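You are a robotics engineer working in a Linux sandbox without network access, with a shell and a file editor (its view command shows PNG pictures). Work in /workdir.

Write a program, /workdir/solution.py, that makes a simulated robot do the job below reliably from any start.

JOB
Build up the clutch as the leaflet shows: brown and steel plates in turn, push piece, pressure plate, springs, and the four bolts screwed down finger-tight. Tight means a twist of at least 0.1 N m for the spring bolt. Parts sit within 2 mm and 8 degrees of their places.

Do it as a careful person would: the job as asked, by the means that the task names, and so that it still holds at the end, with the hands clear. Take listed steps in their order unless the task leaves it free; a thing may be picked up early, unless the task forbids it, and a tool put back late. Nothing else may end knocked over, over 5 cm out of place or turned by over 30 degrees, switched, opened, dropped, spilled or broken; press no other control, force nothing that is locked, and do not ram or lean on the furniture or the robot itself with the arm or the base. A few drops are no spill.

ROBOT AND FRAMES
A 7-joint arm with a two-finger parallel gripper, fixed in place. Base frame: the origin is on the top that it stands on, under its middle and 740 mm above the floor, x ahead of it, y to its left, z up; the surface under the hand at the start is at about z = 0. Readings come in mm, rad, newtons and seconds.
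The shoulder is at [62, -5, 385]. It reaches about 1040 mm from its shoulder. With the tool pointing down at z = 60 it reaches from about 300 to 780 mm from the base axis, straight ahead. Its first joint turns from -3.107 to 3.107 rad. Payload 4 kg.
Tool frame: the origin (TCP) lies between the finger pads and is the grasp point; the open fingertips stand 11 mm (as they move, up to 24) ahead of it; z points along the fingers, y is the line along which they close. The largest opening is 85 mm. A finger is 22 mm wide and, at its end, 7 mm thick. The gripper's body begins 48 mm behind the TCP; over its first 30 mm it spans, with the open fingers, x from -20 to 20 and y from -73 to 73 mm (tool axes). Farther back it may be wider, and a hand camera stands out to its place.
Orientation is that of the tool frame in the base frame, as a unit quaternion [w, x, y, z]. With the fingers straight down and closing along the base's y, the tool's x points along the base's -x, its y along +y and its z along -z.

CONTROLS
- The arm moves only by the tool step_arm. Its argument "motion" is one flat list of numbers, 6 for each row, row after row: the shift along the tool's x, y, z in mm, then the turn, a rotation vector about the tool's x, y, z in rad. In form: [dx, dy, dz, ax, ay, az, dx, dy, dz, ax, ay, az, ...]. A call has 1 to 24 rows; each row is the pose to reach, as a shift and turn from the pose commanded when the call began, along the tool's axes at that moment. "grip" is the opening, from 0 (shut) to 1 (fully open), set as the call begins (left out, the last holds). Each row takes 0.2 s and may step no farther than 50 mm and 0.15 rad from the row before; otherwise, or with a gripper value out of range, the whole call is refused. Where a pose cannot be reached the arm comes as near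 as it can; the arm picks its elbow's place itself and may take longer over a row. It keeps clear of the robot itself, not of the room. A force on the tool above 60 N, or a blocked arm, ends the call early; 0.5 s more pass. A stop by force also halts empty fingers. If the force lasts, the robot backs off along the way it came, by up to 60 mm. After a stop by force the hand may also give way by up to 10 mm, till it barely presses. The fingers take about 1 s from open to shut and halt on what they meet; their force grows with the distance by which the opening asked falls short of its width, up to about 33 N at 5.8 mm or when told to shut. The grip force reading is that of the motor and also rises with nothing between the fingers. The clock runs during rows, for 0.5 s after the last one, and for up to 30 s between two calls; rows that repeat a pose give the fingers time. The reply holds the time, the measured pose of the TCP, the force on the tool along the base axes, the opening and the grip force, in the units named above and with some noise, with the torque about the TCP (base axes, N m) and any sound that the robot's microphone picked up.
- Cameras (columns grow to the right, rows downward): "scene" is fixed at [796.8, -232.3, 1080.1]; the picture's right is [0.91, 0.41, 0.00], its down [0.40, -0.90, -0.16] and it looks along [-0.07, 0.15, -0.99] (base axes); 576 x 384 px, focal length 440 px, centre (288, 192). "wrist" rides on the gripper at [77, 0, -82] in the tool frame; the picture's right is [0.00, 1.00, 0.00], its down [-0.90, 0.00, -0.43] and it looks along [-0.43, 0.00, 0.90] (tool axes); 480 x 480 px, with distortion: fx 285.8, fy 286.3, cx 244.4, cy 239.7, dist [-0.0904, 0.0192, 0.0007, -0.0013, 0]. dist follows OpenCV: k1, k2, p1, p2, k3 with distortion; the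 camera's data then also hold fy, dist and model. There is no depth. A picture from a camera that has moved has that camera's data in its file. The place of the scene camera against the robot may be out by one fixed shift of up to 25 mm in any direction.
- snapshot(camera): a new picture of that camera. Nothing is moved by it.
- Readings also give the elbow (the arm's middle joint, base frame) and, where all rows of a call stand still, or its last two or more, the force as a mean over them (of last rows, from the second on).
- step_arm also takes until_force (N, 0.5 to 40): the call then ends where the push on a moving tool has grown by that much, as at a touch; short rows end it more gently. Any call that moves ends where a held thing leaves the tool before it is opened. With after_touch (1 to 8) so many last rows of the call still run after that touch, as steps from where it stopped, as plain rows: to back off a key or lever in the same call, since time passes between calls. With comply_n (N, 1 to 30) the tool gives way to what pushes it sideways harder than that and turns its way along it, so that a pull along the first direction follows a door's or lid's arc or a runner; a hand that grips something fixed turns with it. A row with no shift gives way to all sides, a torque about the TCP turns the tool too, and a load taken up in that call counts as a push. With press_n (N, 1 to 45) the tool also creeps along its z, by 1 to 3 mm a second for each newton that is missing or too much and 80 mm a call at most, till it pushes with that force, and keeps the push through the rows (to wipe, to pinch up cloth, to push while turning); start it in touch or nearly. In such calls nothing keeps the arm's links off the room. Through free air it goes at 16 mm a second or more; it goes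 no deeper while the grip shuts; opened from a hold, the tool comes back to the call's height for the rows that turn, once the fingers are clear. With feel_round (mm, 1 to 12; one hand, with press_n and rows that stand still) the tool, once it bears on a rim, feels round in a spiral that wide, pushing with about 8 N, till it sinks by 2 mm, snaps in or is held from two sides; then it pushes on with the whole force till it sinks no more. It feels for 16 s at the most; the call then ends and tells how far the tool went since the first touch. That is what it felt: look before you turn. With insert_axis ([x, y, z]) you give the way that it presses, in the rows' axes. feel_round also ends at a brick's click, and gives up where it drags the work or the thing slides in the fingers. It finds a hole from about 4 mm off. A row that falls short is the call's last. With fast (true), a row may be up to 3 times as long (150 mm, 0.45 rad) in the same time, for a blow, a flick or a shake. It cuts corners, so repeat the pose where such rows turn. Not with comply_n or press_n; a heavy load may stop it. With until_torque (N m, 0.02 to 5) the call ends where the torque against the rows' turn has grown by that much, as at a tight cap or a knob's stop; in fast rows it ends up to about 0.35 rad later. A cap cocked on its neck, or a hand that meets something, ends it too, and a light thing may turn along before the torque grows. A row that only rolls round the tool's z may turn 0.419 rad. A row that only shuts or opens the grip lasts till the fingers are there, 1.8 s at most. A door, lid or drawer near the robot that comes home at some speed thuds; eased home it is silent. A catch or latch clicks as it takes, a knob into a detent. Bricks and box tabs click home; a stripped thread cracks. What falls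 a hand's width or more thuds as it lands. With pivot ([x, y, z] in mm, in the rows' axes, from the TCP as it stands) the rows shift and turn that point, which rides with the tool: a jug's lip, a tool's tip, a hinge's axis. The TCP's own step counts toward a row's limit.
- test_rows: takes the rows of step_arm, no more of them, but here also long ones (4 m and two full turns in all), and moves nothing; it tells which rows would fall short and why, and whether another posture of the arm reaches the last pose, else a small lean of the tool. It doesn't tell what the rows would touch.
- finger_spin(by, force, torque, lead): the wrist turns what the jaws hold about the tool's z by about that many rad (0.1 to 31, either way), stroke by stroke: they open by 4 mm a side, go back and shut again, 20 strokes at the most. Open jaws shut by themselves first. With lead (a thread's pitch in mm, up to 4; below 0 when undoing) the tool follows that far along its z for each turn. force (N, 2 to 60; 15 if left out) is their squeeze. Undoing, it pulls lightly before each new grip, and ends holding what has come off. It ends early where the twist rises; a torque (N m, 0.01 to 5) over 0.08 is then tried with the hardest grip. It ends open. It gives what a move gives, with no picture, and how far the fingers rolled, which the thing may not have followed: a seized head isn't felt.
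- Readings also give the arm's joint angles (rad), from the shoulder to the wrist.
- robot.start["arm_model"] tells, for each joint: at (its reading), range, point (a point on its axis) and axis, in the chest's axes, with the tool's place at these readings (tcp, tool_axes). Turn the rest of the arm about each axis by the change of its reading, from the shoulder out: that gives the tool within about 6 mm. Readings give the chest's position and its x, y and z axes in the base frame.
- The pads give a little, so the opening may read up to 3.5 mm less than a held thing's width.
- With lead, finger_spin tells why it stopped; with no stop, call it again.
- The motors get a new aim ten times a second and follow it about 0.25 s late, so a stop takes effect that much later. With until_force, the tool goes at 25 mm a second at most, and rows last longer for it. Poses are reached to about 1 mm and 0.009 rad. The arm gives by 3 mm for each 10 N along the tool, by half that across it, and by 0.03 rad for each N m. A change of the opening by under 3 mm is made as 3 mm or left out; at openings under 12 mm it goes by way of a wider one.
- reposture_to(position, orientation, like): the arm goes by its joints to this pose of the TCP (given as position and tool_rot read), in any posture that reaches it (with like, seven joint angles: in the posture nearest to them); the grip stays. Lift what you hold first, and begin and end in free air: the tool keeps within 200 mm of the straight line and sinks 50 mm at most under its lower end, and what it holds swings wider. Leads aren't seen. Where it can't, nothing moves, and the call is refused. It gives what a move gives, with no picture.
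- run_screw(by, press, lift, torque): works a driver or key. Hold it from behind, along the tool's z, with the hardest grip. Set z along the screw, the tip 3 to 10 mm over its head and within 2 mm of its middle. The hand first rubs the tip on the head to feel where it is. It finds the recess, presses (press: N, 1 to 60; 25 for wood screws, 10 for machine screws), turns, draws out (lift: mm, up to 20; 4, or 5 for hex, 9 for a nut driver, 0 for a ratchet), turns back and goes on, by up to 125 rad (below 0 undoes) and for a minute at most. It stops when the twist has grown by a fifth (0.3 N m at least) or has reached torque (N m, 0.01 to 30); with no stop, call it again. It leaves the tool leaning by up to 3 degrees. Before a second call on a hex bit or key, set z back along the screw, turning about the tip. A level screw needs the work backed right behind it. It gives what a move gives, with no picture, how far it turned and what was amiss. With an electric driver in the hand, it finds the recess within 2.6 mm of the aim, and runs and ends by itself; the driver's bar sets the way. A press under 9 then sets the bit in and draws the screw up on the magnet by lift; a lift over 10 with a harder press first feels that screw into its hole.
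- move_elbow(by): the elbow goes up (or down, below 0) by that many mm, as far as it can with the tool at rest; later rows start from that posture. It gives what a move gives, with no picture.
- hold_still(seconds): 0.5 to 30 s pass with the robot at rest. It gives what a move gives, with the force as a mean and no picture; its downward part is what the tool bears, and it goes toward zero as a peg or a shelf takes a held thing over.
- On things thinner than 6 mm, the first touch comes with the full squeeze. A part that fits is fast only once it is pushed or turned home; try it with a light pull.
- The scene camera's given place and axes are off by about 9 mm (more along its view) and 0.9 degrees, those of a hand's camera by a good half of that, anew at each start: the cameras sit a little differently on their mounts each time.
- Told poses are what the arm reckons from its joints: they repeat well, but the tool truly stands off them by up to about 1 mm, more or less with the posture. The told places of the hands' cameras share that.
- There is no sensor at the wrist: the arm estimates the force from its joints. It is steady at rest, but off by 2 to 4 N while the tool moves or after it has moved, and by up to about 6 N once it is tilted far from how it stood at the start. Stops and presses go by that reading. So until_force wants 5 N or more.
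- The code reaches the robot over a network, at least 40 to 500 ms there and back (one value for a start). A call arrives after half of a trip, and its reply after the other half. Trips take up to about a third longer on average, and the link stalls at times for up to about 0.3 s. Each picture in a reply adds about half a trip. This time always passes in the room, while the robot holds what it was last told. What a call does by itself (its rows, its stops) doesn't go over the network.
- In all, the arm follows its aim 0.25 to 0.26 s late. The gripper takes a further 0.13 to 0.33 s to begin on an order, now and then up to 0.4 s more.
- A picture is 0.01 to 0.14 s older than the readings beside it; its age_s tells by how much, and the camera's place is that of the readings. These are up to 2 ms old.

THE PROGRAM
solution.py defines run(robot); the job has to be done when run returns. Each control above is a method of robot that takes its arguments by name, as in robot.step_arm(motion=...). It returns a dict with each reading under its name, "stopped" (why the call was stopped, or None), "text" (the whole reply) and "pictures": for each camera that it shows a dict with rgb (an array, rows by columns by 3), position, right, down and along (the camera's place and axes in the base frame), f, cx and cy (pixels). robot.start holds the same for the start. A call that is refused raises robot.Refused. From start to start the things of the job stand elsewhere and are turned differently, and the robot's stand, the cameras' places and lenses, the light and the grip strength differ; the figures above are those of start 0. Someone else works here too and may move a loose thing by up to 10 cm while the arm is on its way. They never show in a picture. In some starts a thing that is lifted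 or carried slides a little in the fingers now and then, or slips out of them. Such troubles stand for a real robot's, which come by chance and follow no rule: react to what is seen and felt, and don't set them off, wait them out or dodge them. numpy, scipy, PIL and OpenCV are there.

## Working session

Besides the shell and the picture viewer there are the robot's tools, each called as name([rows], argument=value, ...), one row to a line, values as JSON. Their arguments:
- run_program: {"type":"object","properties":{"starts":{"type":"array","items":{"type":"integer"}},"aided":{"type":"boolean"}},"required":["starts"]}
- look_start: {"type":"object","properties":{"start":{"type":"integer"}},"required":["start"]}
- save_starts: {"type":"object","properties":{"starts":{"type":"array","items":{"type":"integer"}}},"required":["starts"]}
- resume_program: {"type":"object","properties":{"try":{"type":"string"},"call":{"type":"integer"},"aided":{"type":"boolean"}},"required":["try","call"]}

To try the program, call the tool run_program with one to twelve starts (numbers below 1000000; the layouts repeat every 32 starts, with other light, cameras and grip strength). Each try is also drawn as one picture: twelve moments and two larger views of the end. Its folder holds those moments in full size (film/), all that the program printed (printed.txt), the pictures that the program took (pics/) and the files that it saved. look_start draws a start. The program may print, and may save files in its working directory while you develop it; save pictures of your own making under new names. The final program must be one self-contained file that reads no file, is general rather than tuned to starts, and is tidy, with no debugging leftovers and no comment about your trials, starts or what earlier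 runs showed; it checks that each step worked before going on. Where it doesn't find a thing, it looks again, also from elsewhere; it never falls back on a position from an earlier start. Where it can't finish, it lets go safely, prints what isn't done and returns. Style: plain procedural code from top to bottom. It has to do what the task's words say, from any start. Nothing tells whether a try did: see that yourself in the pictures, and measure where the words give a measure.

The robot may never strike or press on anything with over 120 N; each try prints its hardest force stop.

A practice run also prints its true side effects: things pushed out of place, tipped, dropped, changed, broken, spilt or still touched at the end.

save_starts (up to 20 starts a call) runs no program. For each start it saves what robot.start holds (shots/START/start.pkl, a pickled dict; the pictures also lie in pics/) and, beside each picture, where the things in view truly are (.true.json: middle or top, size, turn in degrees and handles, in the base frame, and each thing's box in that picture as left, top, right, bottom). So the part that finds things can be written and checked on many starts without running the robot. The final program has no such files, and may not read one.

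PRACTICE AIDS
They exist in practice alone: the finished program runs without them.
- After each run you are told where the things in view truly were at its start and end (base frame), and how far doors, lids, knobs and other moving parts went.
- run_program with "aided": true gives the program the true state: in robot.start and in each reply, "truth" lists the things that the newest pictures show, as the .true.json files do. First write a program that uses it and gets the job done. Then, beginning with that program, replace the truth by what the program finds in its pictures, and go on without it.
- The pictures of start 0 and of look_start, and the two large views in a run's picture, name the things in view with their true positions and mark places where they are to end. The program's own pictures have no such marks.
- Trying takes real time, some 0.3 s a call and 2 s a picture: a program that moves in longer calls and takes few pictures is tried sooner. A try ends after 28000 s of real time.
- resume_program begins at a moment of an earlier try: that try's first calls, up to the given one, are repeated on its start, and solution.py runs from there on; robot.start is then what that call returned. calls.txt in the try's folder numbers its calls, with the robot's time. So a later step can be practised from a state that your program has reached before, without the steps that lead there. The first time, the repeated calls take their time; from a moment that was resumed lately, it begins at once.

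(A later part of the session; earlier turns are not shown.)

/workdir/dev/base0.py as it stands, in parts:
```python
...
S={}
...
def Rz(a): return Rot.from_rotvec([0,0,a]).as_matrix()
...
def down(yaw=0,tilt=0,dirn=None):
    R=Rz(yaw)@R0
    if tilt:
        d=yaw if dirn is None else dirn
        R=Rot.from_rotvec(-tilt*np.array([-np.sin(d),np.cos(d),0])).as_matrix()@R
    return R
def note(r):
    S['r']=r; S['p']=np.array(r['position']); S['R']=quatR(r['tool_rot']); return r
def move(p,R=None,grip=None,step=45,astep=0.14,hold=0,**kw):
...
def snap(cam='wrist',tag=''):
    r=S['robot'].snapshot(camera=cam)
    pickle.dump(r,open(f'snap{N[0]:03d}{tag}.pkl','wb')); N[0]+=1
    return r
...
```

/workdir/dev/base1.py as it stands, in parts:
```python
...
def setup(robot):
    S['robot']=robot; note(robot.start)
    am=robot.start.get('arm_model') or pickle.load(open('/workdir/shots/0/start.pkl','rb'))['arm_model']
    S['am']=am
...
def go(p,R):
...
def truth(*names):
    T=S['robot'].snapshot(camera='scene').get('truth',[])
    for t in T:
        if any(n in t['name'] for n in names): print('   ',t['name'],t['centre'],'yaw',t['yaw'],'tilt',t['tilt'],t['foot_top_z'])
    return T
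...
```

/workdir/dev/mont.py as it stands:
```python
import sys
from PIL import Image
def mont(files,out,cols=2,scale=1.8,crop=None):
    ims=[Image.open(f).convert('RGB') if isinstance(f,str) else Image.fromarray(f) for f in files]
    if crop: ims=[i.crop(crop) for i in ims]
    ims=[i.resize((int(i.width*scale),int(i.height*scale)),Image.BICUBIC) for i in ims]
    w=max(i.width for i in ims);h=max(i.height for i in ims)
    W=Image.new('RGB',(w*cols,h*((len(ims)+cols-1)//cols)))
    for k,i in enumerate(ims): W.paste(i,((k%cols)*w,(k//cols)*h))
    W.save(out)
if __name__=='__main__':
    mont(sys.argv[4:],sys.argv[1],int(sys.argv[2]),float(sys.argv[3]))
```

View /workdir/v/a.png

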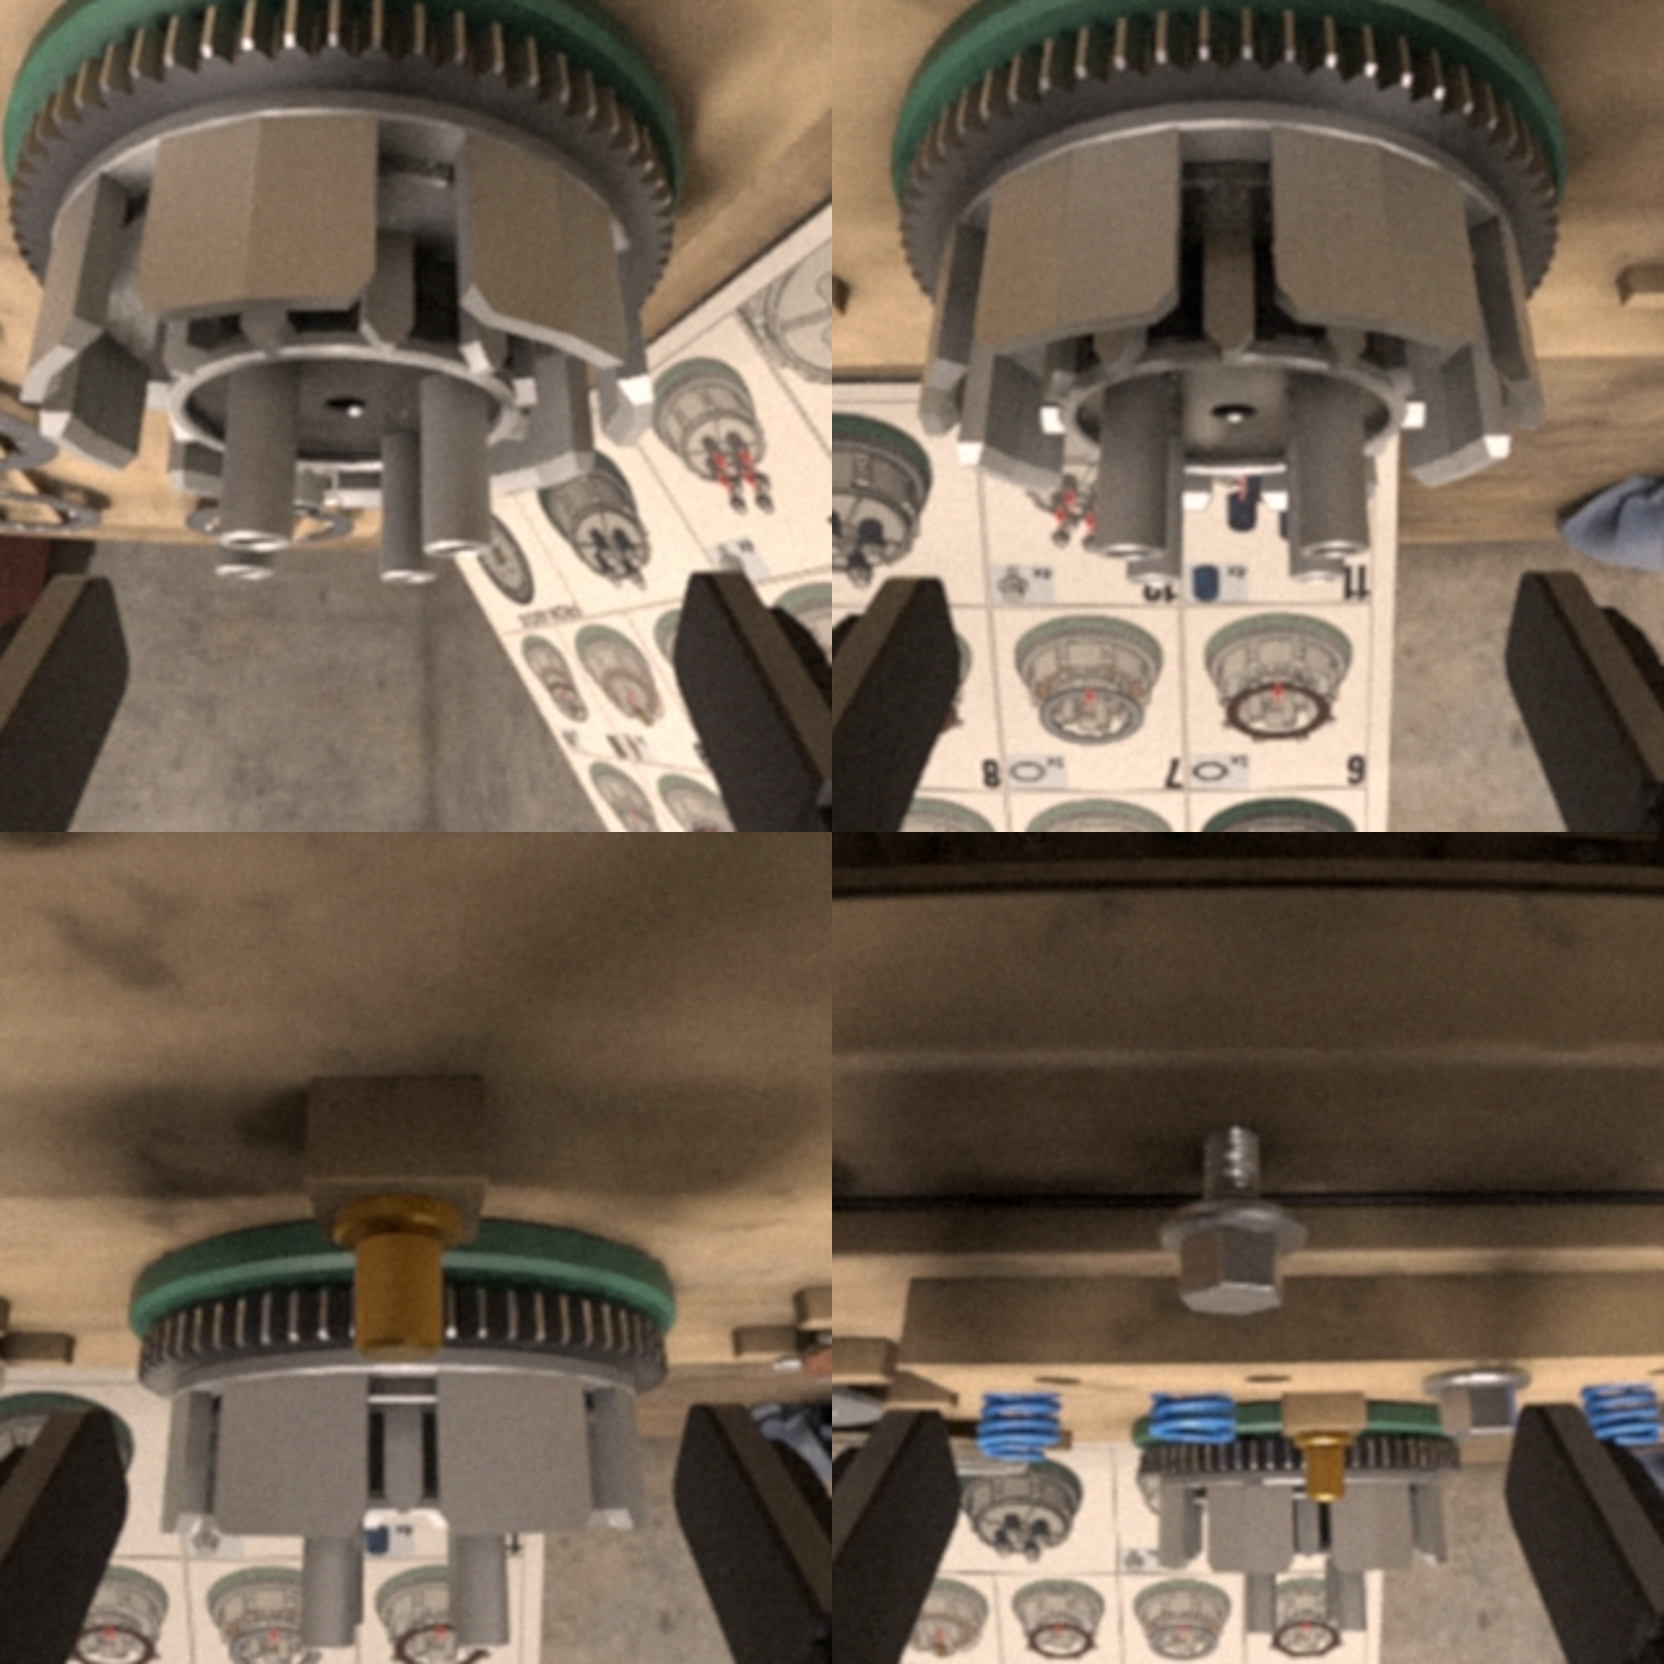

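View /workdir/v/b.png

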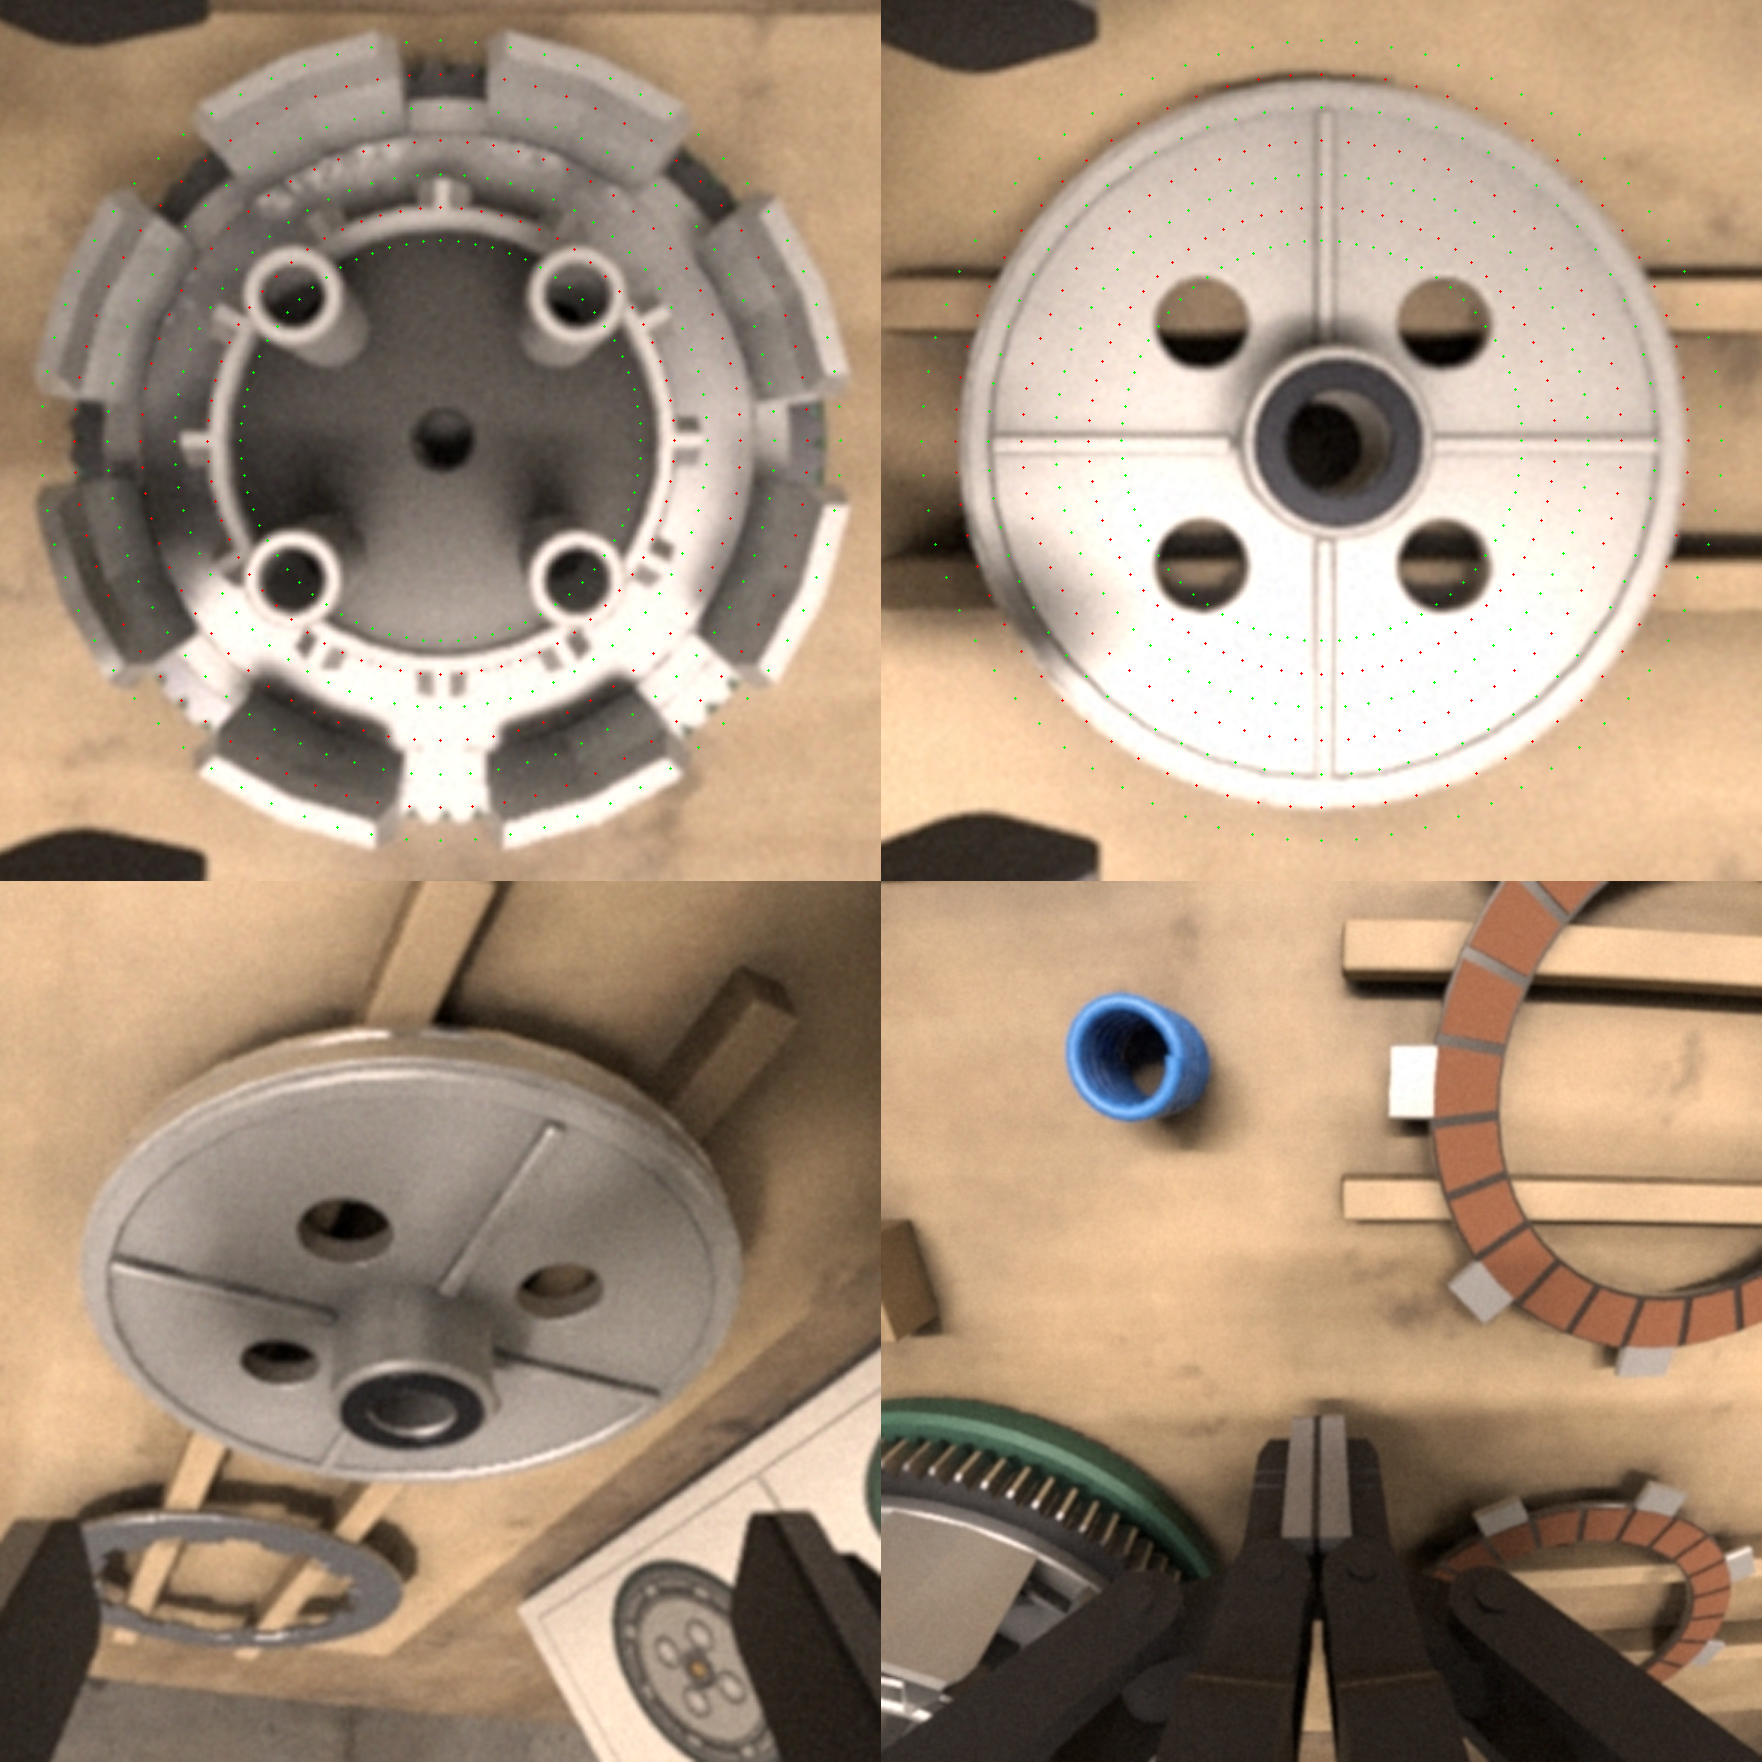

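```bash
cd /workdir; cat >> dev/base1.py <<'EOF'
import builtins
LOG=open('log.txt','a')
def print(*a):
    builtins.print(*a,file=LOG,flush=True)
def show(tag,r):
    ex=[l[:150] for l in r['text'].split('\n') if l.split(':')[0] not in ('time_s','position','tool_rot','force','ft_torque','width','finger_force','joint angles','elbow','chest position','chest axes',"joints allow a turn about the tool's z of",'mean force')]
    print(tag,'t',r['time_s'],'p',np.array(r['position']),'F',r['force'],'w',r['width'],'ff',r['finger_force'],ex)
def tip(w): return 24.4-13.3*((w-8)/77)**2
def settle(p,R,n=3,tol=.25):
    for i in range(n):
        e=S['p']-p; a=Rot.from_matrix(S['R']@R.T).as_rotvec()*1000
        print('   settle',e,a)
        if np.abs(e).max()<tol and np.abs(a).max()<3: break
        move(p,R)
def grip(w,n=1): return move(S['p'],grip=max(0,w)/85,hold=n-1)
EOF
cat > solution.py <<'EOF'
exec(open('/workdir/dev/base1.py').read())
def U(a): return np.array([np.cos(a),np.sin(a),0])
def run(robot):
    setup(robot)
    p=np.array([620,80,160.]); R=down(np.pi); go(p,R)
    c=p.copy()
    for d in [(0,0,0),(.3,0,0),(.3,0,0),(.3,0,0),(.3,0,0),(-.3,0,0),(-.3,0,0),(-.3,0,0),(0,.3,0),(0,.3,0),(0,.3,0),(0,0,-.3),(0,0,-.3),(0,0,-10),(0,0,-10),(0,0,-2),(0,0,-2),(0,0,10),(10,0,0),(-10,0,0),(0,10,0),(0,-10,0)]:
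        c=c+d; r=note(robot.step_arm(motion=[float(x) for x in np.r_[R.T@d,0,0,0]]))
        print(d,'err',S['p']-c,Rot.from_matrix(S['R']@R.T).as_rotvec()*1000,r['force'])
    B=np.array([650,110,0.])
    for C,ang,rm,w,tgt in (([470,-38,0],np.radians(90),51.7,19.5,np.radians(-90)),([830,-38,0],np.radians(187),45.5,16,np.radians(195))):
        R=down(ang+np.pi/2 if C[0]<600 else ang-np.pi/2)
        g=np.array(C)+rm*U(ang); zt=20
        go(g+[0,0,120],R); move(g+[0,0,zt+tip(w)+10],R,grip=(w+10)/85); snap()
        move(g+[0,0,zt+tip(w)],R); settle(g+[0,0,zt+tip(w)],R)
        show('grip',grip(0)); show('hold',note(robot.hold_still(seconds=.5))); snap(); 
        show('lift',move(S['p']+[0,0,100],step=20)); snap(); truth('friction','steel')
        R2=Rz(tgt-ang)@R; g2=B+rm*U(tgt)
        go(g2+[0,0,150],R2); snap(); truth('friction','steel')
        move(g2+[0,0,110],R2); settle(g2+[0,0,110],R2); snap()
        zz=72.5+tip(w)
        move(g2+[0,0,zz],R2,step=5); settle(g2+[0,0,zz],R2);snap()
        show('open',grip(w+7)); show('hold',note(robot.hold_still(seconds=.5)));snap()
        move(S['p']+[0,0,60]); snap(); truth('friction','steel')
EOF
```

```text
(no output)
```

run_program(starts=[0], aided=true)

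```text
start 0: the program ran to its end; ended at 106 s after 87 calls; force stops 0; side effects: none; picture: runs/005_start0/film.png
truly, at the start (base frame, mm): friction plate middle [470.0, -38.0, 24.0], turned 0.0 degrees; steel clutch plate middle [830.0, -38.0, 23.0], turned 7.0 degrees; friction plate middle [320.0, -38.0, 24.0], turned 14.0 degrees; steel clutch plate middle [980.0, -38.0, 23.0], turned 21.0 degrees; friction plate middle [470.0, 118.0, 24.0], turned 28.0 degrees; steel clutch plate middle [980.0, 118.0, 23.0], turned 35.0 degrees; friction plate middle [320.0, 118.0, 24.0], turned 42.0 degrees; brass push piece middle [650.0, 0.0, 31.0], turned 0.0 degrees; pressure plate middle [830.0, 118.0, 34.0], turned 0.0 degrees; clutch spring middle [575.0, -42.0, 25.0], turned 0.0 degrees; clutch spring middle [744.0, -6.0, 25.0], turned 93.0 degrees; clutch spring middle [686.0, -68.0, 25.0], turned 44.0 degrees; clutch spring middle [728.0, -56.0, 25.0], turned 164.0 degrees; spring bolt middle [676.0, -139.0, 13.0], turned -80.0 degrees; spring bolt middle [630.0, -95.0, 27.0], turned 0.0 degrees; spring bolt middle [561.0, -126.0, 13.0], turned -149.0 degrees
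truly, at the end (base frame, mm): friction plate middle [653.0, 53.0, 60.0], turned 132.0 degrees; steel clutch plate middle [829.0, -37.0, 23.0], turned 9.0 degrees; friction plate middle [320.0, -38.0, 24.0], turned 14.0 degrees; steel clutch plate middle [980.0, -38.0, 23.0], turned 21.0 degrees; friction plate middle [470.0, 118.0, 24.0], turned 28.0 degrees; steel clutch plate middle [980.0, 118.0, 23.0], turned 35.0 degrees; friction plate middle [320.0, 118.0, 24.0], turned 42.0 degrees; brass push piece middle [650.0, 0.0, 31.0], turned 0.0 degrees; pressure plate middle [830.0, 118.0, 34.0], turned 0.0 degrees; clutch spring middle [575.0, -42.0, 25.0], turned 0.0 degrees; clutch spring middle [744.0, -6.0, 25.0], turned 93.0 degrees; clutch spring middle [686.0, -68.0, 25.0], turned 44.0 degrees; clutch spring middle [728.0, -56.0, 25.0], turned 164.0 degrees; spring bolt middle [676.0, -139.0, 13.0], turned -80.0 degrees; spring bolt middle [630.0, -95.0, 27.0], turned 0.0 degrees; spring bolt middle [561.0, -126.0, 13.0], turned -149.0 degrees
```

```bash
cd /workdir; R=$(ls -d runs/* | tail -1); echo $R; cut -c1-220 $R/log.txt | grep -v -e '\[320.0' -e '\[980.0' -e '\[470.0, 118'; ls $R/pics/*wrist.png | xargs -n1 basename | tr '\n' ' '
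```

```text
runs/005_start0
go t 7.7 [620.  80. 160.] err [ 0.   0.  -0.3] [-0. -6. -2.] q [ 0.14  0.85  0.01  1.38 -0.    0.9  -0.14] dq 0.01 None
(0, 0, 0) err [-0.1  0.  -0.1] [-0. -6. -2.] [-2.3, -0.8, 0.0]
(0.3, 0, 0) err [-0.4  0.  -0.2] [-0. -6. -2.] [-2.3, -0.7, 0.0]
(0.3, 0, 0) err [-0.2  0.3 -0.3] [-0. -4. -2.] [-2.8, -1.2, -0.1]
(0.3, 0, 0) err [-0.2 -0.1  0.3] [-0. -6. -2.] [-2.7, -1.3, 0.0]
(0.3, 0, 0) err [-0.6 -0.1  0.2] [-0. -6. -2.] [-2.6, -1.3, 0.0]
(-0.3, 0, 0) err [-0.3 -0.1  0.2] [-0. -6. -2.] [-2.7, -1.3, 0.0]
(-0.3, 0, 0) err [ 0.  -0.1  0.2] [-0. -6. -2.] [-2.7, -1.3, 0.0]
(-0.3, 0, 0) err [ 0.3 -0.1  0.2] [-0. -6. -2.] [-2.7, -1.2, -0.1]
(0, 0.3, 0) err [ 0.3 -0.4  0.2] [-0. -6. -2.] [-2.7, -1.2, 0.0]
(0, 0.3, 0) err [-0.2  0.4  0. ] [-0. -6. -2.] [-3.0, -1.9, -0.1]
(0, 0.3, 0) err [-0.2  0.   0.2] [-0. -6. -2.] [-3.0, -2.0, 0.0]
(0, 0, -0.3) err [-0.2  0.   0.4] [-0. -6. -2.] [-2.9, -2.0, 0.0]
(0, 0, -0.3) err [-0.2  0.   0.7] [-0. -6. -2.] [-2.9, -2.0, 0.0]
(0, 0, -10) err [-0.2 -0.2  0.6] [-2. -4. -2.] [-2.1, -2.3, 1.3]
(0, 0, -10) err [-0.5 -0.1  0.1] [-2. -2. -2.] [-0.9, -0.9, 2.4]
(0, 0, -2) err [ 0.3  0.3 -0.1] [-2. -2. -2.] [-1.6, -1.0, 2.4]
(0, 0, -2) err [-0.1  0.2 -0.1] [-2. -2. -2.] [-1.7, -1.3, 3.2]
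(0, 0, 10) err [ 0.2  0.2 -0.1] [-2. -4. -2.] [0.5, -1.1, 0.3]
(10, 0, 0) err [-0.2  0.1 -0.2] [-2. -2.  0.] [-2.2, -0.9, 0.9]
(-10, 0, 0) err [0.2 0.1 1. ] [-0. -4.  0.] [-0.6, -0.4, -0.7]
(0, 10, 0) err [-0.5 -0.2  0.2] [-2. -2.  0.] [-1.1, -1.6, -1.2]
(0, -10, 0) err [-0.3 -0.1  0.1] [-0. -2. -2.] [-0.2, 0.0, 0.5]
go t 30.6 [470.   13.7 120. ] err [-0.1 -0.3  0.5] [-0. -4. -2.] q [ 0.02  0.69 -0.01  1.98  0.02  0.47 -0.04] dq 0.02 None
   settle [-0.3 -0.7 -0.1] [-0. -2.  0.]
   settle [ 0.4  0.3 -0.2] [-0. -2.  0.]
   settle [ 0.2  0.2 -0.3] [-0. -2.  0.]
grip t 37.8 p [469.4  13.6  44.6] F [-1.8, -2.5, -1.0] w 21.1 ff 32.8 []
hold t 39.1 p [469.4  13.6  44.6] F [-1.8, -2.5, -1.0] w 21.1 ff 33.2 []
lift t 41.3 p [469.5  13.9 144.9] F [-0.3, -0.2, -1.0] w 21.1 ff 32.4 []
    friction plate [470.0, -37.0, 123.0] yaw 0.0 tilt 0 [121.0, 126.0]
    steel clutch plate [830.0, -38.0, 23.0] yaw 7.0 tilt 0 [22.0, 24.0]
go t 48.0 [650.   58.3 150. ] err [-66.2 -21.2  -4.1] [    0.       4.29 -1297.  ] q [ 0.06  0.8  -0.01  1.55  0.01  0.79  1.77] dq 1.27 the held thing left the tool; the commanded pose is now the measured one
    friction plate [632.0, 53.0, 60.0] yaw 106.0 tilt 52 [-5.0, 124.0]
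    steel clutch plate [830.0, -38.0, 23.0] yaw 7.0 tilt 0 [22.0, 24.0]
   settle [ 0.4 -0.2 -0.3] [ 2.  2. -4.]
   settle [-0.3  0.6 -0.3] [2. 2. 4.]
   settle [ 0.2 -0.3  0.7] [-8. -2.  4.]
   settle [0.1 0.4 0.3] [ 0. -2.  4.]
   settle [0.1 0.2 0.3] [ 0. -2. -6.]
   settle [0.1 0.  0.3] [ 0. -2.  4.]
open t 60.8 p [650.1  53.7  97.3] F [-2.3, -4.3, 1.0] w 26.4 ff 0.1 []
hold t 62.1 p [650.2  53.7  97.3] F [-2.3, -4.2, 1.0] w 26.4 ff 0.1 []
    friction plate [649.0, 60.0, 63.0] yaw 136.0 tilt 55 [-7.0, 133.0]
    steel clutch plate [830.0, -38.0, 23.0] yaw 7.0 tilt 0 [22.0, 24.0]
go t 77.3 [784.84 -43.55 120.  ] err [-0.14 -0.25  0.2 ] [1.33 1.5  3.81] q [-0.05  1.39  0.06  0.29 -0.06  1.47 -1.37] dq 0.06 None
   settle [-0.04  0.15  1.44] [-4.15 -1.67 -4.66]
   settle [0.06 0.15 1.44] [1.33 1.5  3.81]
   settle [-0.04  0.15  1.44] [1.33 1.5  3.81]
grip t 84.0 p [783.1 -44.   46. ] F [-6.6, 0.1, 11.4] w 17.9 ff 32.4 []
hold t 85.2 p [783.1 -44.   46. ] F [-6.3, 0.1, 11.5] w 17.9 ff 32.8 []
lift t 86.9 p [785.2 -44.   96.1] F [0.0, -0.7, -1.0] w 0.0 ff 23.7 ['stopped in row 4: the held thing left the tool; the commanded pose is now the measured one']
    friction plate [649.0, 60.0, 63.0] yaw 136.0 tilt 55 [-7.0, 133.0]
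    steel clutch plate [829.0, -37.0, 23.0] yaw 9.0 tilt 0 [22.0, 24.0]
go t 91.3 [606.05  98.22 150.  ] err [0.25 0.28 0.1 ] [ 0.74 -5.61 -2.39] q [ 0.2   0.84  0.04  1.44 -0.04  0.86 -1.46] dq 0.04 None
    friction plate [649.0, 60.0, 63.0] yaw 136.0 tilt 55 [-7.0, 133.0]
    steel clutch plate [829.0, -37.0, 23.0] yaw 9.0 tilt 0 [22.0, 24.0]
   settle [-0.55 -0.52 -0.4 ] [-3.17  2.44 -3.61]
   settle [-0.05  0.28  0.6 ] [-3.54  5.24  7.6 ]
   settle [ 0.55 -0.02  0.  ] [ 8.78 -1.7  -3.61]
   settle [ 0.05 -0.12 -0.16] [-1.59  1.22  3.58]
   settle [ 0.25 -0.12  0.34] [-1.59  1.22  3.58]
   settle [ 0.25 -0.02  0.24] [-1.59  1.22 -5.2 ]
open t 102.4 p [605.3  98.7  96.9] F [-1.3, -1.9, -0.3] w 22.7 ff 0.1 []
hold t 103.6 p [605.3  98.7  96.9] F [-1.2, -2.0, -0.2] w 22.7 ff 0.1 []
    friction plate [653.0, 53.0, 60.0] yaw 132.0 tilt 52 [-5.0, 125.0]
    steel clutch plate [829.0, -37.0, 23.0] yaw 9.0 tilt 0 [22.0, 24.0]
000_wrist.png 031_wrist.png 039_wrist.png 042_wrist.png 046_wrist.png 053_wrist.png 058_wrist.png 062_wrist.png 064_wrist.png 069_wrist.png 077_wrist.png 079_wrist.png 082_wrist.png 088_wrist.png 094_wrist.png 098_wrist.png 100_wrist.png 
```

```bash
cd /workdir/dev; python3 -c "
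from g import *
P='/workdir/runs/005_start0/pics/'
mont([P+f'{i:03d}_wrist.png' for i in (31,39,42,46,69,77)],'../v/a.png',3,1.25)
"; sed -n 30,42p ../runs/005_start0/calls.txt
```

```text
30 36.3 s step_arm
31 37.8 s step_arm
32 39.1 s hold_still
33 39.3 s snapshot
34 41.3 s step_arm
35 41.6 s snapshot
36 41.9 s snapshot
37 48.0 s reposture_to
38 48.3 s snapshot
39 48.6 s snapshot
40 51.5 s step_arm
41 52.4 s step_arm
42 53.3 s step_arm
```

View /workdir/v/a.png

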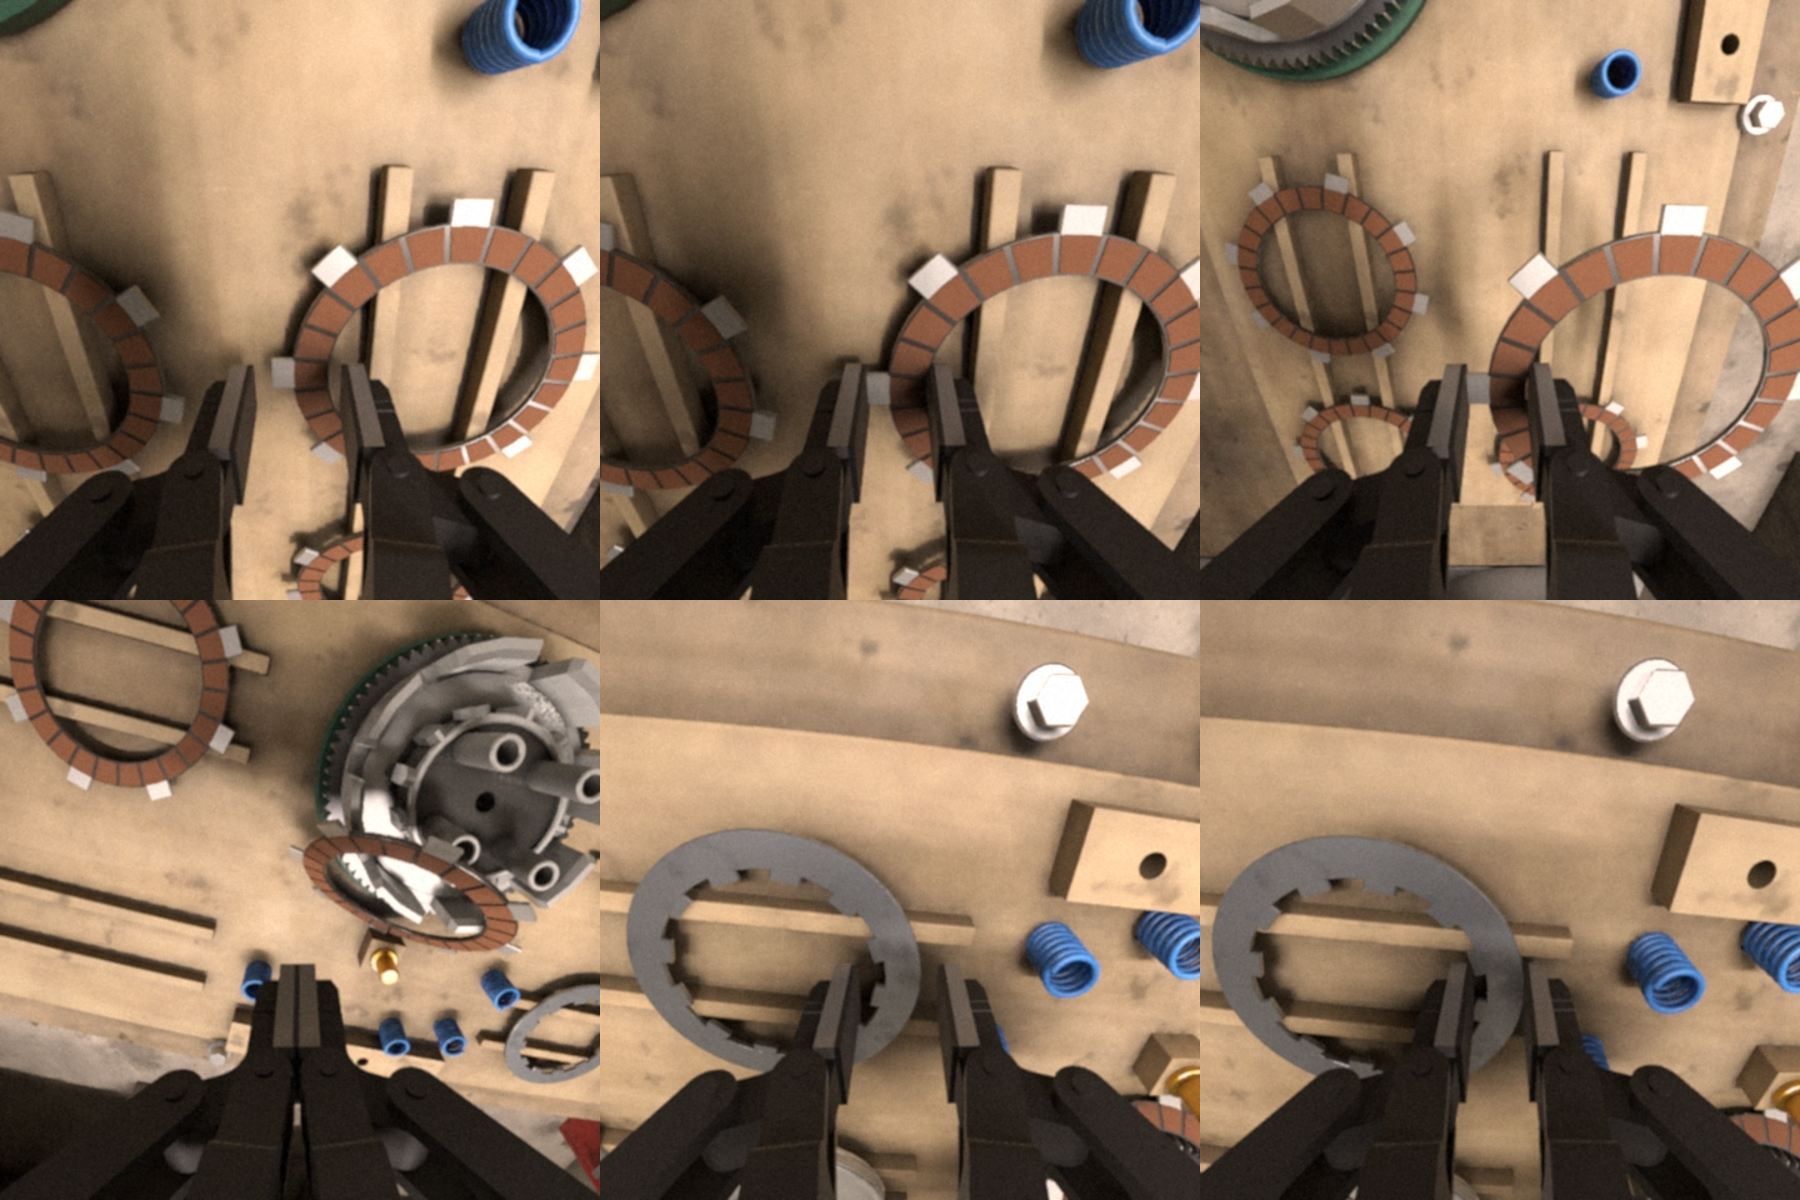

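```bash
cd /workdir; cat >> dev/base1.py <<'EOF'
def U(a): return np.array([np.cos(a),np.sin(a),0])
def tr(i):
    t=S['robot'].snapshot(camera='wrist')['truth']
    t=min(t,key=lambda t:np.linalg.norm(np.array(t['centre'][:2])-i[:2]))
    print('   ',t['name'],t['centre'],'yaw',t['yaw'],'tilt',t['tilt'],t['foot_top_z'],'tcp',S['p'],'w',S['r']['width'])
    return t
EOF
cat > solution.py <<'EOF'
exec(open('/workdir/dev/base1.py').read())
def run(robot):
    setup(robot)
    for C,ang,rm,w,zt,sq in (([470,-38,0],90,51.2,21,20,0),([470,118,0],95.5,47.2,13,20,0),([320,-38,0],81.5,47.2,13,15,0),([830,-38,0],180,45.5,18,19,0)):
        ang=np.radians(ang); C=np.array(C,float)
        R=down(ang+np.pi/2 if C[0]<600 else ang-np.pi/2)
        g=C+rm*U(ang)
        go(g+[0,0,120],R); move(g+[0,0,zt+tip(w)+10],R,grip=(w+10)/85)
        move(g+[0,0,zt+tip(w)],R)
        show('grip',grip(sq,2))
        show('lift',move(S['p']+[0,0,12],step=6)); tr(C)
        for k in range(3):
            show('hold',note(robot.hold_still(seconds=5))); tr(C)
        p=S['p'].copy()
        show('turn',move(p,Rz(.8)@R));show('turn',move(p,R)); tr(C)
        show('shift',move(p+[-50,0,40],R));show('shift',move(p,R)); tr(C)
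        move(g+[0,0,zt+tip(w)+1],R); grip(w+10); move(g+[0,0,120],R); tr(C)
    C=np.array([320,118,0.]); R=down(np.pi)
    go(C+[0,0,120],R); move(C+[0,0,50],R,grip=58/85); move(C+[0,0,19+tip(66)],R)
    show('spread',grip(85,4)); tr(C)
    show('lift',move(S['p']+[0,0,12],step=6)); tr(C)
    for k in range(2):
        show('hold',note(robot.hold_still(seconds=5))); tr(C)
    p=S['p'].copy()
    show('turn',move(p,Rz(.8)@R));show('turn',move(p,R)); tr(C)
EOF
```

```text
(no output)
```

run_program(starts=[0], aided=true)

```text
start 0: the program ran to its end; ended at 187 s after 102 calls; force stops 0; side effects: cl plate is still touched; picture: runs/006_start0/film.png
truly, at the start (base frame, mm): friction plate middle [470.0, -38.0, 24.0], turned 0.0 degrees; steel clutch plate middle [830.0, -38.0, 23.0], turned 7.0 degrees; friction plate middle [320.0, -38.0, 24.0], turned 14.0 degrees; steel clutch plate middle [980.0, -38.0, 23.0], turned 21.0 degrees; friction plate middle [470.0, 118.0, 24.0], turned 28.0 degrees; steel clutch plate middle [980.0, 118.0, 23.0], turned 35.0 degrees; friction plate middle [320.0, 118.0, 24.0], turned 42.0 degrees; brass push piece middle [650.0, 0.0, 31.0], turned 0.0 degrees; pressure plate middle [830.0, 118.0, 34.0], turned 0.0 degrees; clutch spring middle [575.0, -42.0, 25.0], turned 0.0 degrees; clutch spring middle [744.0, -6.0, 25.0], turned 93.0 degrees; clutch spring middle [686.0, -68.0, 25.0], turned 44.0 degrees; clutch spring middle [728.0, -56.0, 25.0], turned 164.0 degrees; spring bolt middle [676.0, -139.0, 13.0], turned -80.0 degrees; spring bolt middle [630.0, -95.0, 27.0], turned 0.0 degrees; spring bolt middle [561.0, -126.0, 13.0], turned -149.0 degrees
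truly, at the end (base frame, mm): friction plate middle [470.0, -37.0, 24.0], turned 0.0 degrees; steel clutch plate middle [829.0, -39.0, 23.0], turned 7.0 degrees; friction plate middle [320.0, -38.0, 24.0], turned 14.0 degrees; steel clutch plate middle [980.0, -38.0, 23.0], turned 21.0 degrees; friction plate middle [470.0, 118.0, 24.0], turned 28.0 degrees; steel clutch plate middle [980.0, 118.0, 23.0], turned 35.0 degrees; friction plate middle [320.0, 118.0, 42.0], turned 42.0 degrees; brass push piece middle [650.0, 0.0, 31.0], turned 0.0 degrees; pressure plate middle [830.0, 118.0, 34.0], turned 0.0 degrees; clutch spring middle [575.0, -42.0, 25.0], turned 0.0 degrees; clutch spring middle [744.0, -6.0, 25.0], turned 93.0 degrees; clutch spring middle [686.0, -68.0, 25.0], turned 44.0 degrees; clutch spring middle [728.0, -56.0, 25.0], turned 164.0 degrees; spring bolt middle [676.0, -139.0, 13.0], turned -80.0 degrees; spring bolt middle [630.0, -95.0, 27.0], turned 0.0 degrees; spring bolt middle [561.0, -126.0, 13.0], turned -149.0 degrees
```

```bash
cd /workdir; R=$(ls -d runs/* | tail -1); echo $R; cut -c1-180 $R/log.txt | grep -v -e '^hold.*\[\]$' -e '^turn.*\[\]$' -e '^shift.*\[\]$' -e '^go'; ls $R/pics/*wrist.png | xargs -n1 basename | tr '\n' ' '
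```

```text
runs/006_start0
grip t 12.3 p [469.6  13.   44.1] F [-2.2, -1.8, 1.9] w 21.1 ff 32.5 []
lift t 13.4 p [469.   12.9  56.6] F [-1.8, -1.9, -2.2] w 21.1 ff 32.3 []
    friction plate [469.0, -38.0, 36.0] yaw 0.0 tilt 0 [34.0, 38.0] tcp [469.   12.9  56.6] w 21.1
    friction plate [469.0, -38.0, 36.0] yaw 0.0 tilt 0 [34.0, 38.0] tcp [469.   12.9  56.2] w 21.1
    friction plate [469.0, -38.0, 36.0] yaw 0.0 tilt 0 [34.0, 38.0] tcp [469.   12.9  56.2] w 21.1
    friction plate [469.0, -38.0, 36.0] yaw 0.0 tilt 0 [34.0, 38.0] tcp [469.   12.9  56.2] w 21.1
    friction plate [470.0, -38.0, 36.0] yaw 0.0 tilt 0 [34.0, 38.0] tcp [469.5  12.8  56.6] w 21.1
    friction plate [469.0, -38.0, 35.0] yaw 0.0 tilt 0 [34.0, 37.0] tcp [468.6  12.5  55.7] w 21.1
    friction plate [470.0, -37.0, 24.0] yaw 0.0 tilt 0 [22.0, 25.0] tcp [469.6  13.  120.3] w 31.2
grip t 48.5 p [465.5 164.7  44.2] F [-2.2, -0.1, -2.8] w 14.4 ff 32.7 []
lift t 49.9 p [465.8 165.   56.4] F [-2.2, -1.2, -4.1] w 0.0 ff 24.9 ['stopped in row 2: the held thing left the tool; the commanded pose is now the measured one']
    friction plate [470.0, 118.0, 24.0] yaw 28.0 tilt 0 [22.0, 25.0] tcp [465.8 165.   56.4] w 0.0
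    friction plate [470.0, 118.0, 24.0] yaw 28.0 tilt 0 [22.0, 25.0] tcp [465.8 165.   56.2] w 0.0
    friction plate [470.0, 118.0, 24.0] yaw 28.0 tilt 0 [22.0, 25.0] tcp [465.7 165.   56.2] w 0.0
    friction plate [470.0, 118.0, 24.0] yaw 28.0 tilt 0 [22.0, 25.0] tcp [465.8 165.   56.2] w 0.0
    friction plate [470.0, 118.0, 24.0] yaw 28.0 tilt 0 [22.0, 25.0] tcp [465.2 165.5  56.2] w 0.0
    friction plate [470.0, 118.0, 24.0] yaw 28.0 tilt 0 [22.0, 25.0] tcp [466.1 165.3  56. ] w 0.0
    friction plate [470.0, 118.0, 24.0] yaw 28.0 tilt 0 [22.0, 25.0] tcp [465.9 164.7 119.1] w 22.7
grip t 87.0 p [326.8   9.2  39.6] F [-0.2, -0.4, 3.0] w 14.1 ff 33.0 []
lift t 88.2 p [327.3   9.1  51.4] F [-1.8, -1.6, -1.5] w 14.1 ff 32.9 []
    friction plate [320.0, -38.0, 36.0] yaw 14.0 tilt 1 [33.0, 39.0] tcp [327.3   9.1  51.4] w 14.1
    friction plate [320.0, -38.0, 36.0] yaw 14.0 tilt 1 [33.0, 39.0] tcp [327.5   9.2  51.3] w 14.1
    friction plate [320.0, -38.0, 36.0] yaw 14.0 tilt 1 [33.0, 39.0] tcp [327.5   9.2  51.3] w 14.1
    friction plate [320.0, -38.0, 36.0] yaw 14.0 tilt 1 [33.0, 39.0] tcp [327.5   9.2  51.3] w 14.1
    friction plate [321.0, -38.0, 35.0] yaw 14.0 tilt 1 [32.0, 39.0] tcp [327.6   8.9  50.6] w 14.1
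shift t 112.5 p [302.4   9.9  72.5] F [1.4, -1.8, -2.8] w 14.1 ff 33.1 ['out of reach, approached as far as the arm can: row 2 (row 2: joint 4 at its end (1 is at the shoulder); sh
    friction plate [320.0, -38.0, 35.0] yaw 14.0 tilt 1 [32.0, 39.0] tcp [326.9   8.8  50.5] w 14.1
    friction plate [320.0, -38.0, 24.0] yaw 14.0 tilt 0 [22.0, 25.0] tcp [326.6   9.  120.6] w 22.7
grip t 127.9 p [784.2 -37.3  43.9] F [-1.9, -1.0, 1.6] w 16.8 ff 32.5 []
lift t 129.3 p [784.3 -38.3  55.7] F [-2.0, -0.6, -1.4] w 16.8 ff 33.2 []
    steel clutch plate [829.0, -39.0, 35.0] yaw 7.0 tilt 0 [33.0, 36.0] tcp [784.3 -38.3  55.7] w 16.8
    steel clutch plate [829.0, -39.0, 35.0] yaw 7.0 tilt 0 [34.0, 36.0] tcp [784.4 -38.2  55.7] w 16.8
    steel clutch plate [829.0, -39.0, 35.0] yaw 7.0 tilt 0 [34.0, 36.0] tcp [784.4 -38.2  55.7] w 16.8
    steel clutch plate [829.0, -39.0, 35.0] yaw 7.0 tilt 0 [34.0, 36.0] tcp [784.4 -38.2  55.7] w 16.8
    steel clutch plate [830.0, -39.0, 36.0] yaw 8.0 tilt 0 [34.0, 37.0] tcp [785.5 -38.3  57.2] w 16.8
    steel clutch plate [830.0, -39.0, 37.0] yaw 7.0 tilt 0 [35.0, 38.0] tcp [786.1 -38.9  58. ] w 16.8
    steel clutch plate [829.0, -39.0, 23.0] yaw 7.0 tilt 0 [22.0, 24.0] tcp [784.2 -38.  120.3] w 28.0
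spread t 168.9 p [320.1 118.6  35.9] F [-0.8, -0.5, 0.2] w 87.2 ff 0.0 []
    friction plate [320.0, 118.0, 29.0] yaw 41.0 tilt 0 [27.0, 31.0] tcp [320.1 118.6  35.9] w 87.2
lift t 170.6 p [320.2 118.3  48.4] F [0.0, -0.2, -2.4] w 87.2 ff 0.0 []
    friction plate [320.0, 118.0, 41.0] yaw 41.0 tilt 0 [39.0, 44.0] tcp [320.2 118.3  48.4] w 87.2
    friction plate [320.0, 118.0, 41.0] yaw 41.0 tilt 0 [39.0, 43.0] tcp [320.1 118.2  48.3] w 87.2
    friction plate [320.0, 118.0, 41.0] yaw 41.0 tilt 0 [39.0, 43.0] tcp [320.1 118.2  48.3] w 87.2
    friction plate [320.0, 118.0, 42.0] yaw 42.0 tilt 0 [40.0, 43.0] tcp [319.9 118.2  48.4] w 87.2
000_wrist.png 008_wrist.png 011_wrist.png 014_wrist.png 017_wrist.png 020_wrist.png 024_wrist.png 029_wrist.png 036_wrist.png 039_wrist.png 042_wrist.png 045_wrist.png 048_wrist.png 052_wrist.png 057_wrist.png 064_wrist.png 067_wrist.png 070_wrist.png 073_wrist.png 076_wrist.png 080_wrist.png 084_wrist.png 091_wrist.png 094_wrist.png 096_wrist.png 099_wrist.png 102_wrist.png 105_wrist.png 110_wrist.png 116_wrist.png 118_wrist.png 121_wrist.png 123_wrist.png 127_wrist.png 
```

```bash
cd /workdir; cat > solution.py <<'EOF'
exec(open('/workdir/dev/base1.py').read())
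def run(robot):
    setup(robot); t0=time.time()
    go([450,40,250],down(np.pi))
    for k in range(10):
        T=[t for t in robot.snapshot(camera='scene')['truth'] if 'friction' in t['name'] and t['tilt']<2 and abs(t['centre'][2]-24)<1.5 and t['centre'][0]>400]
        if not T: break
        t=T[k%len(T)]; C=np.array(t['centre'],float)*[1,1,0]
        j=round((90-t['yaw'])/22.5); ang=np.radians(t['yaw']+22.5*j); w,rm=((21,51) if j%2==0 else (14,46.7))
        zt=(19.5,19.5,14.5,14.5)[k%4]
        R=down(ang+np.pi/2); g=C+rm*U(ang)
        move(g+[0,0,70],R,grip=(w+8)/85); move(g+[0,0,zt+tip(w)],R)
        r=grip(0,2); print('== pick',k,t['centre'],t['yaw'],'tab' if j%2==0 else 'gap','zt',zt,'w',r['width'],'F',r['force'],'t',r['time_s'])
        for d in ([0,0,110],[0,-60,110],[0,0,3]):
            r=move(g+[0,0,zt+tip(w)]+d,R,step=25)
            if r['stopped']: show('  !!',r); tr(C); break
        else: tr(C)
        grip(w+8); move(S['p']+[0,0,100])
    print('real',time.time()-t0)
EOF
```

```text
(no output)
```

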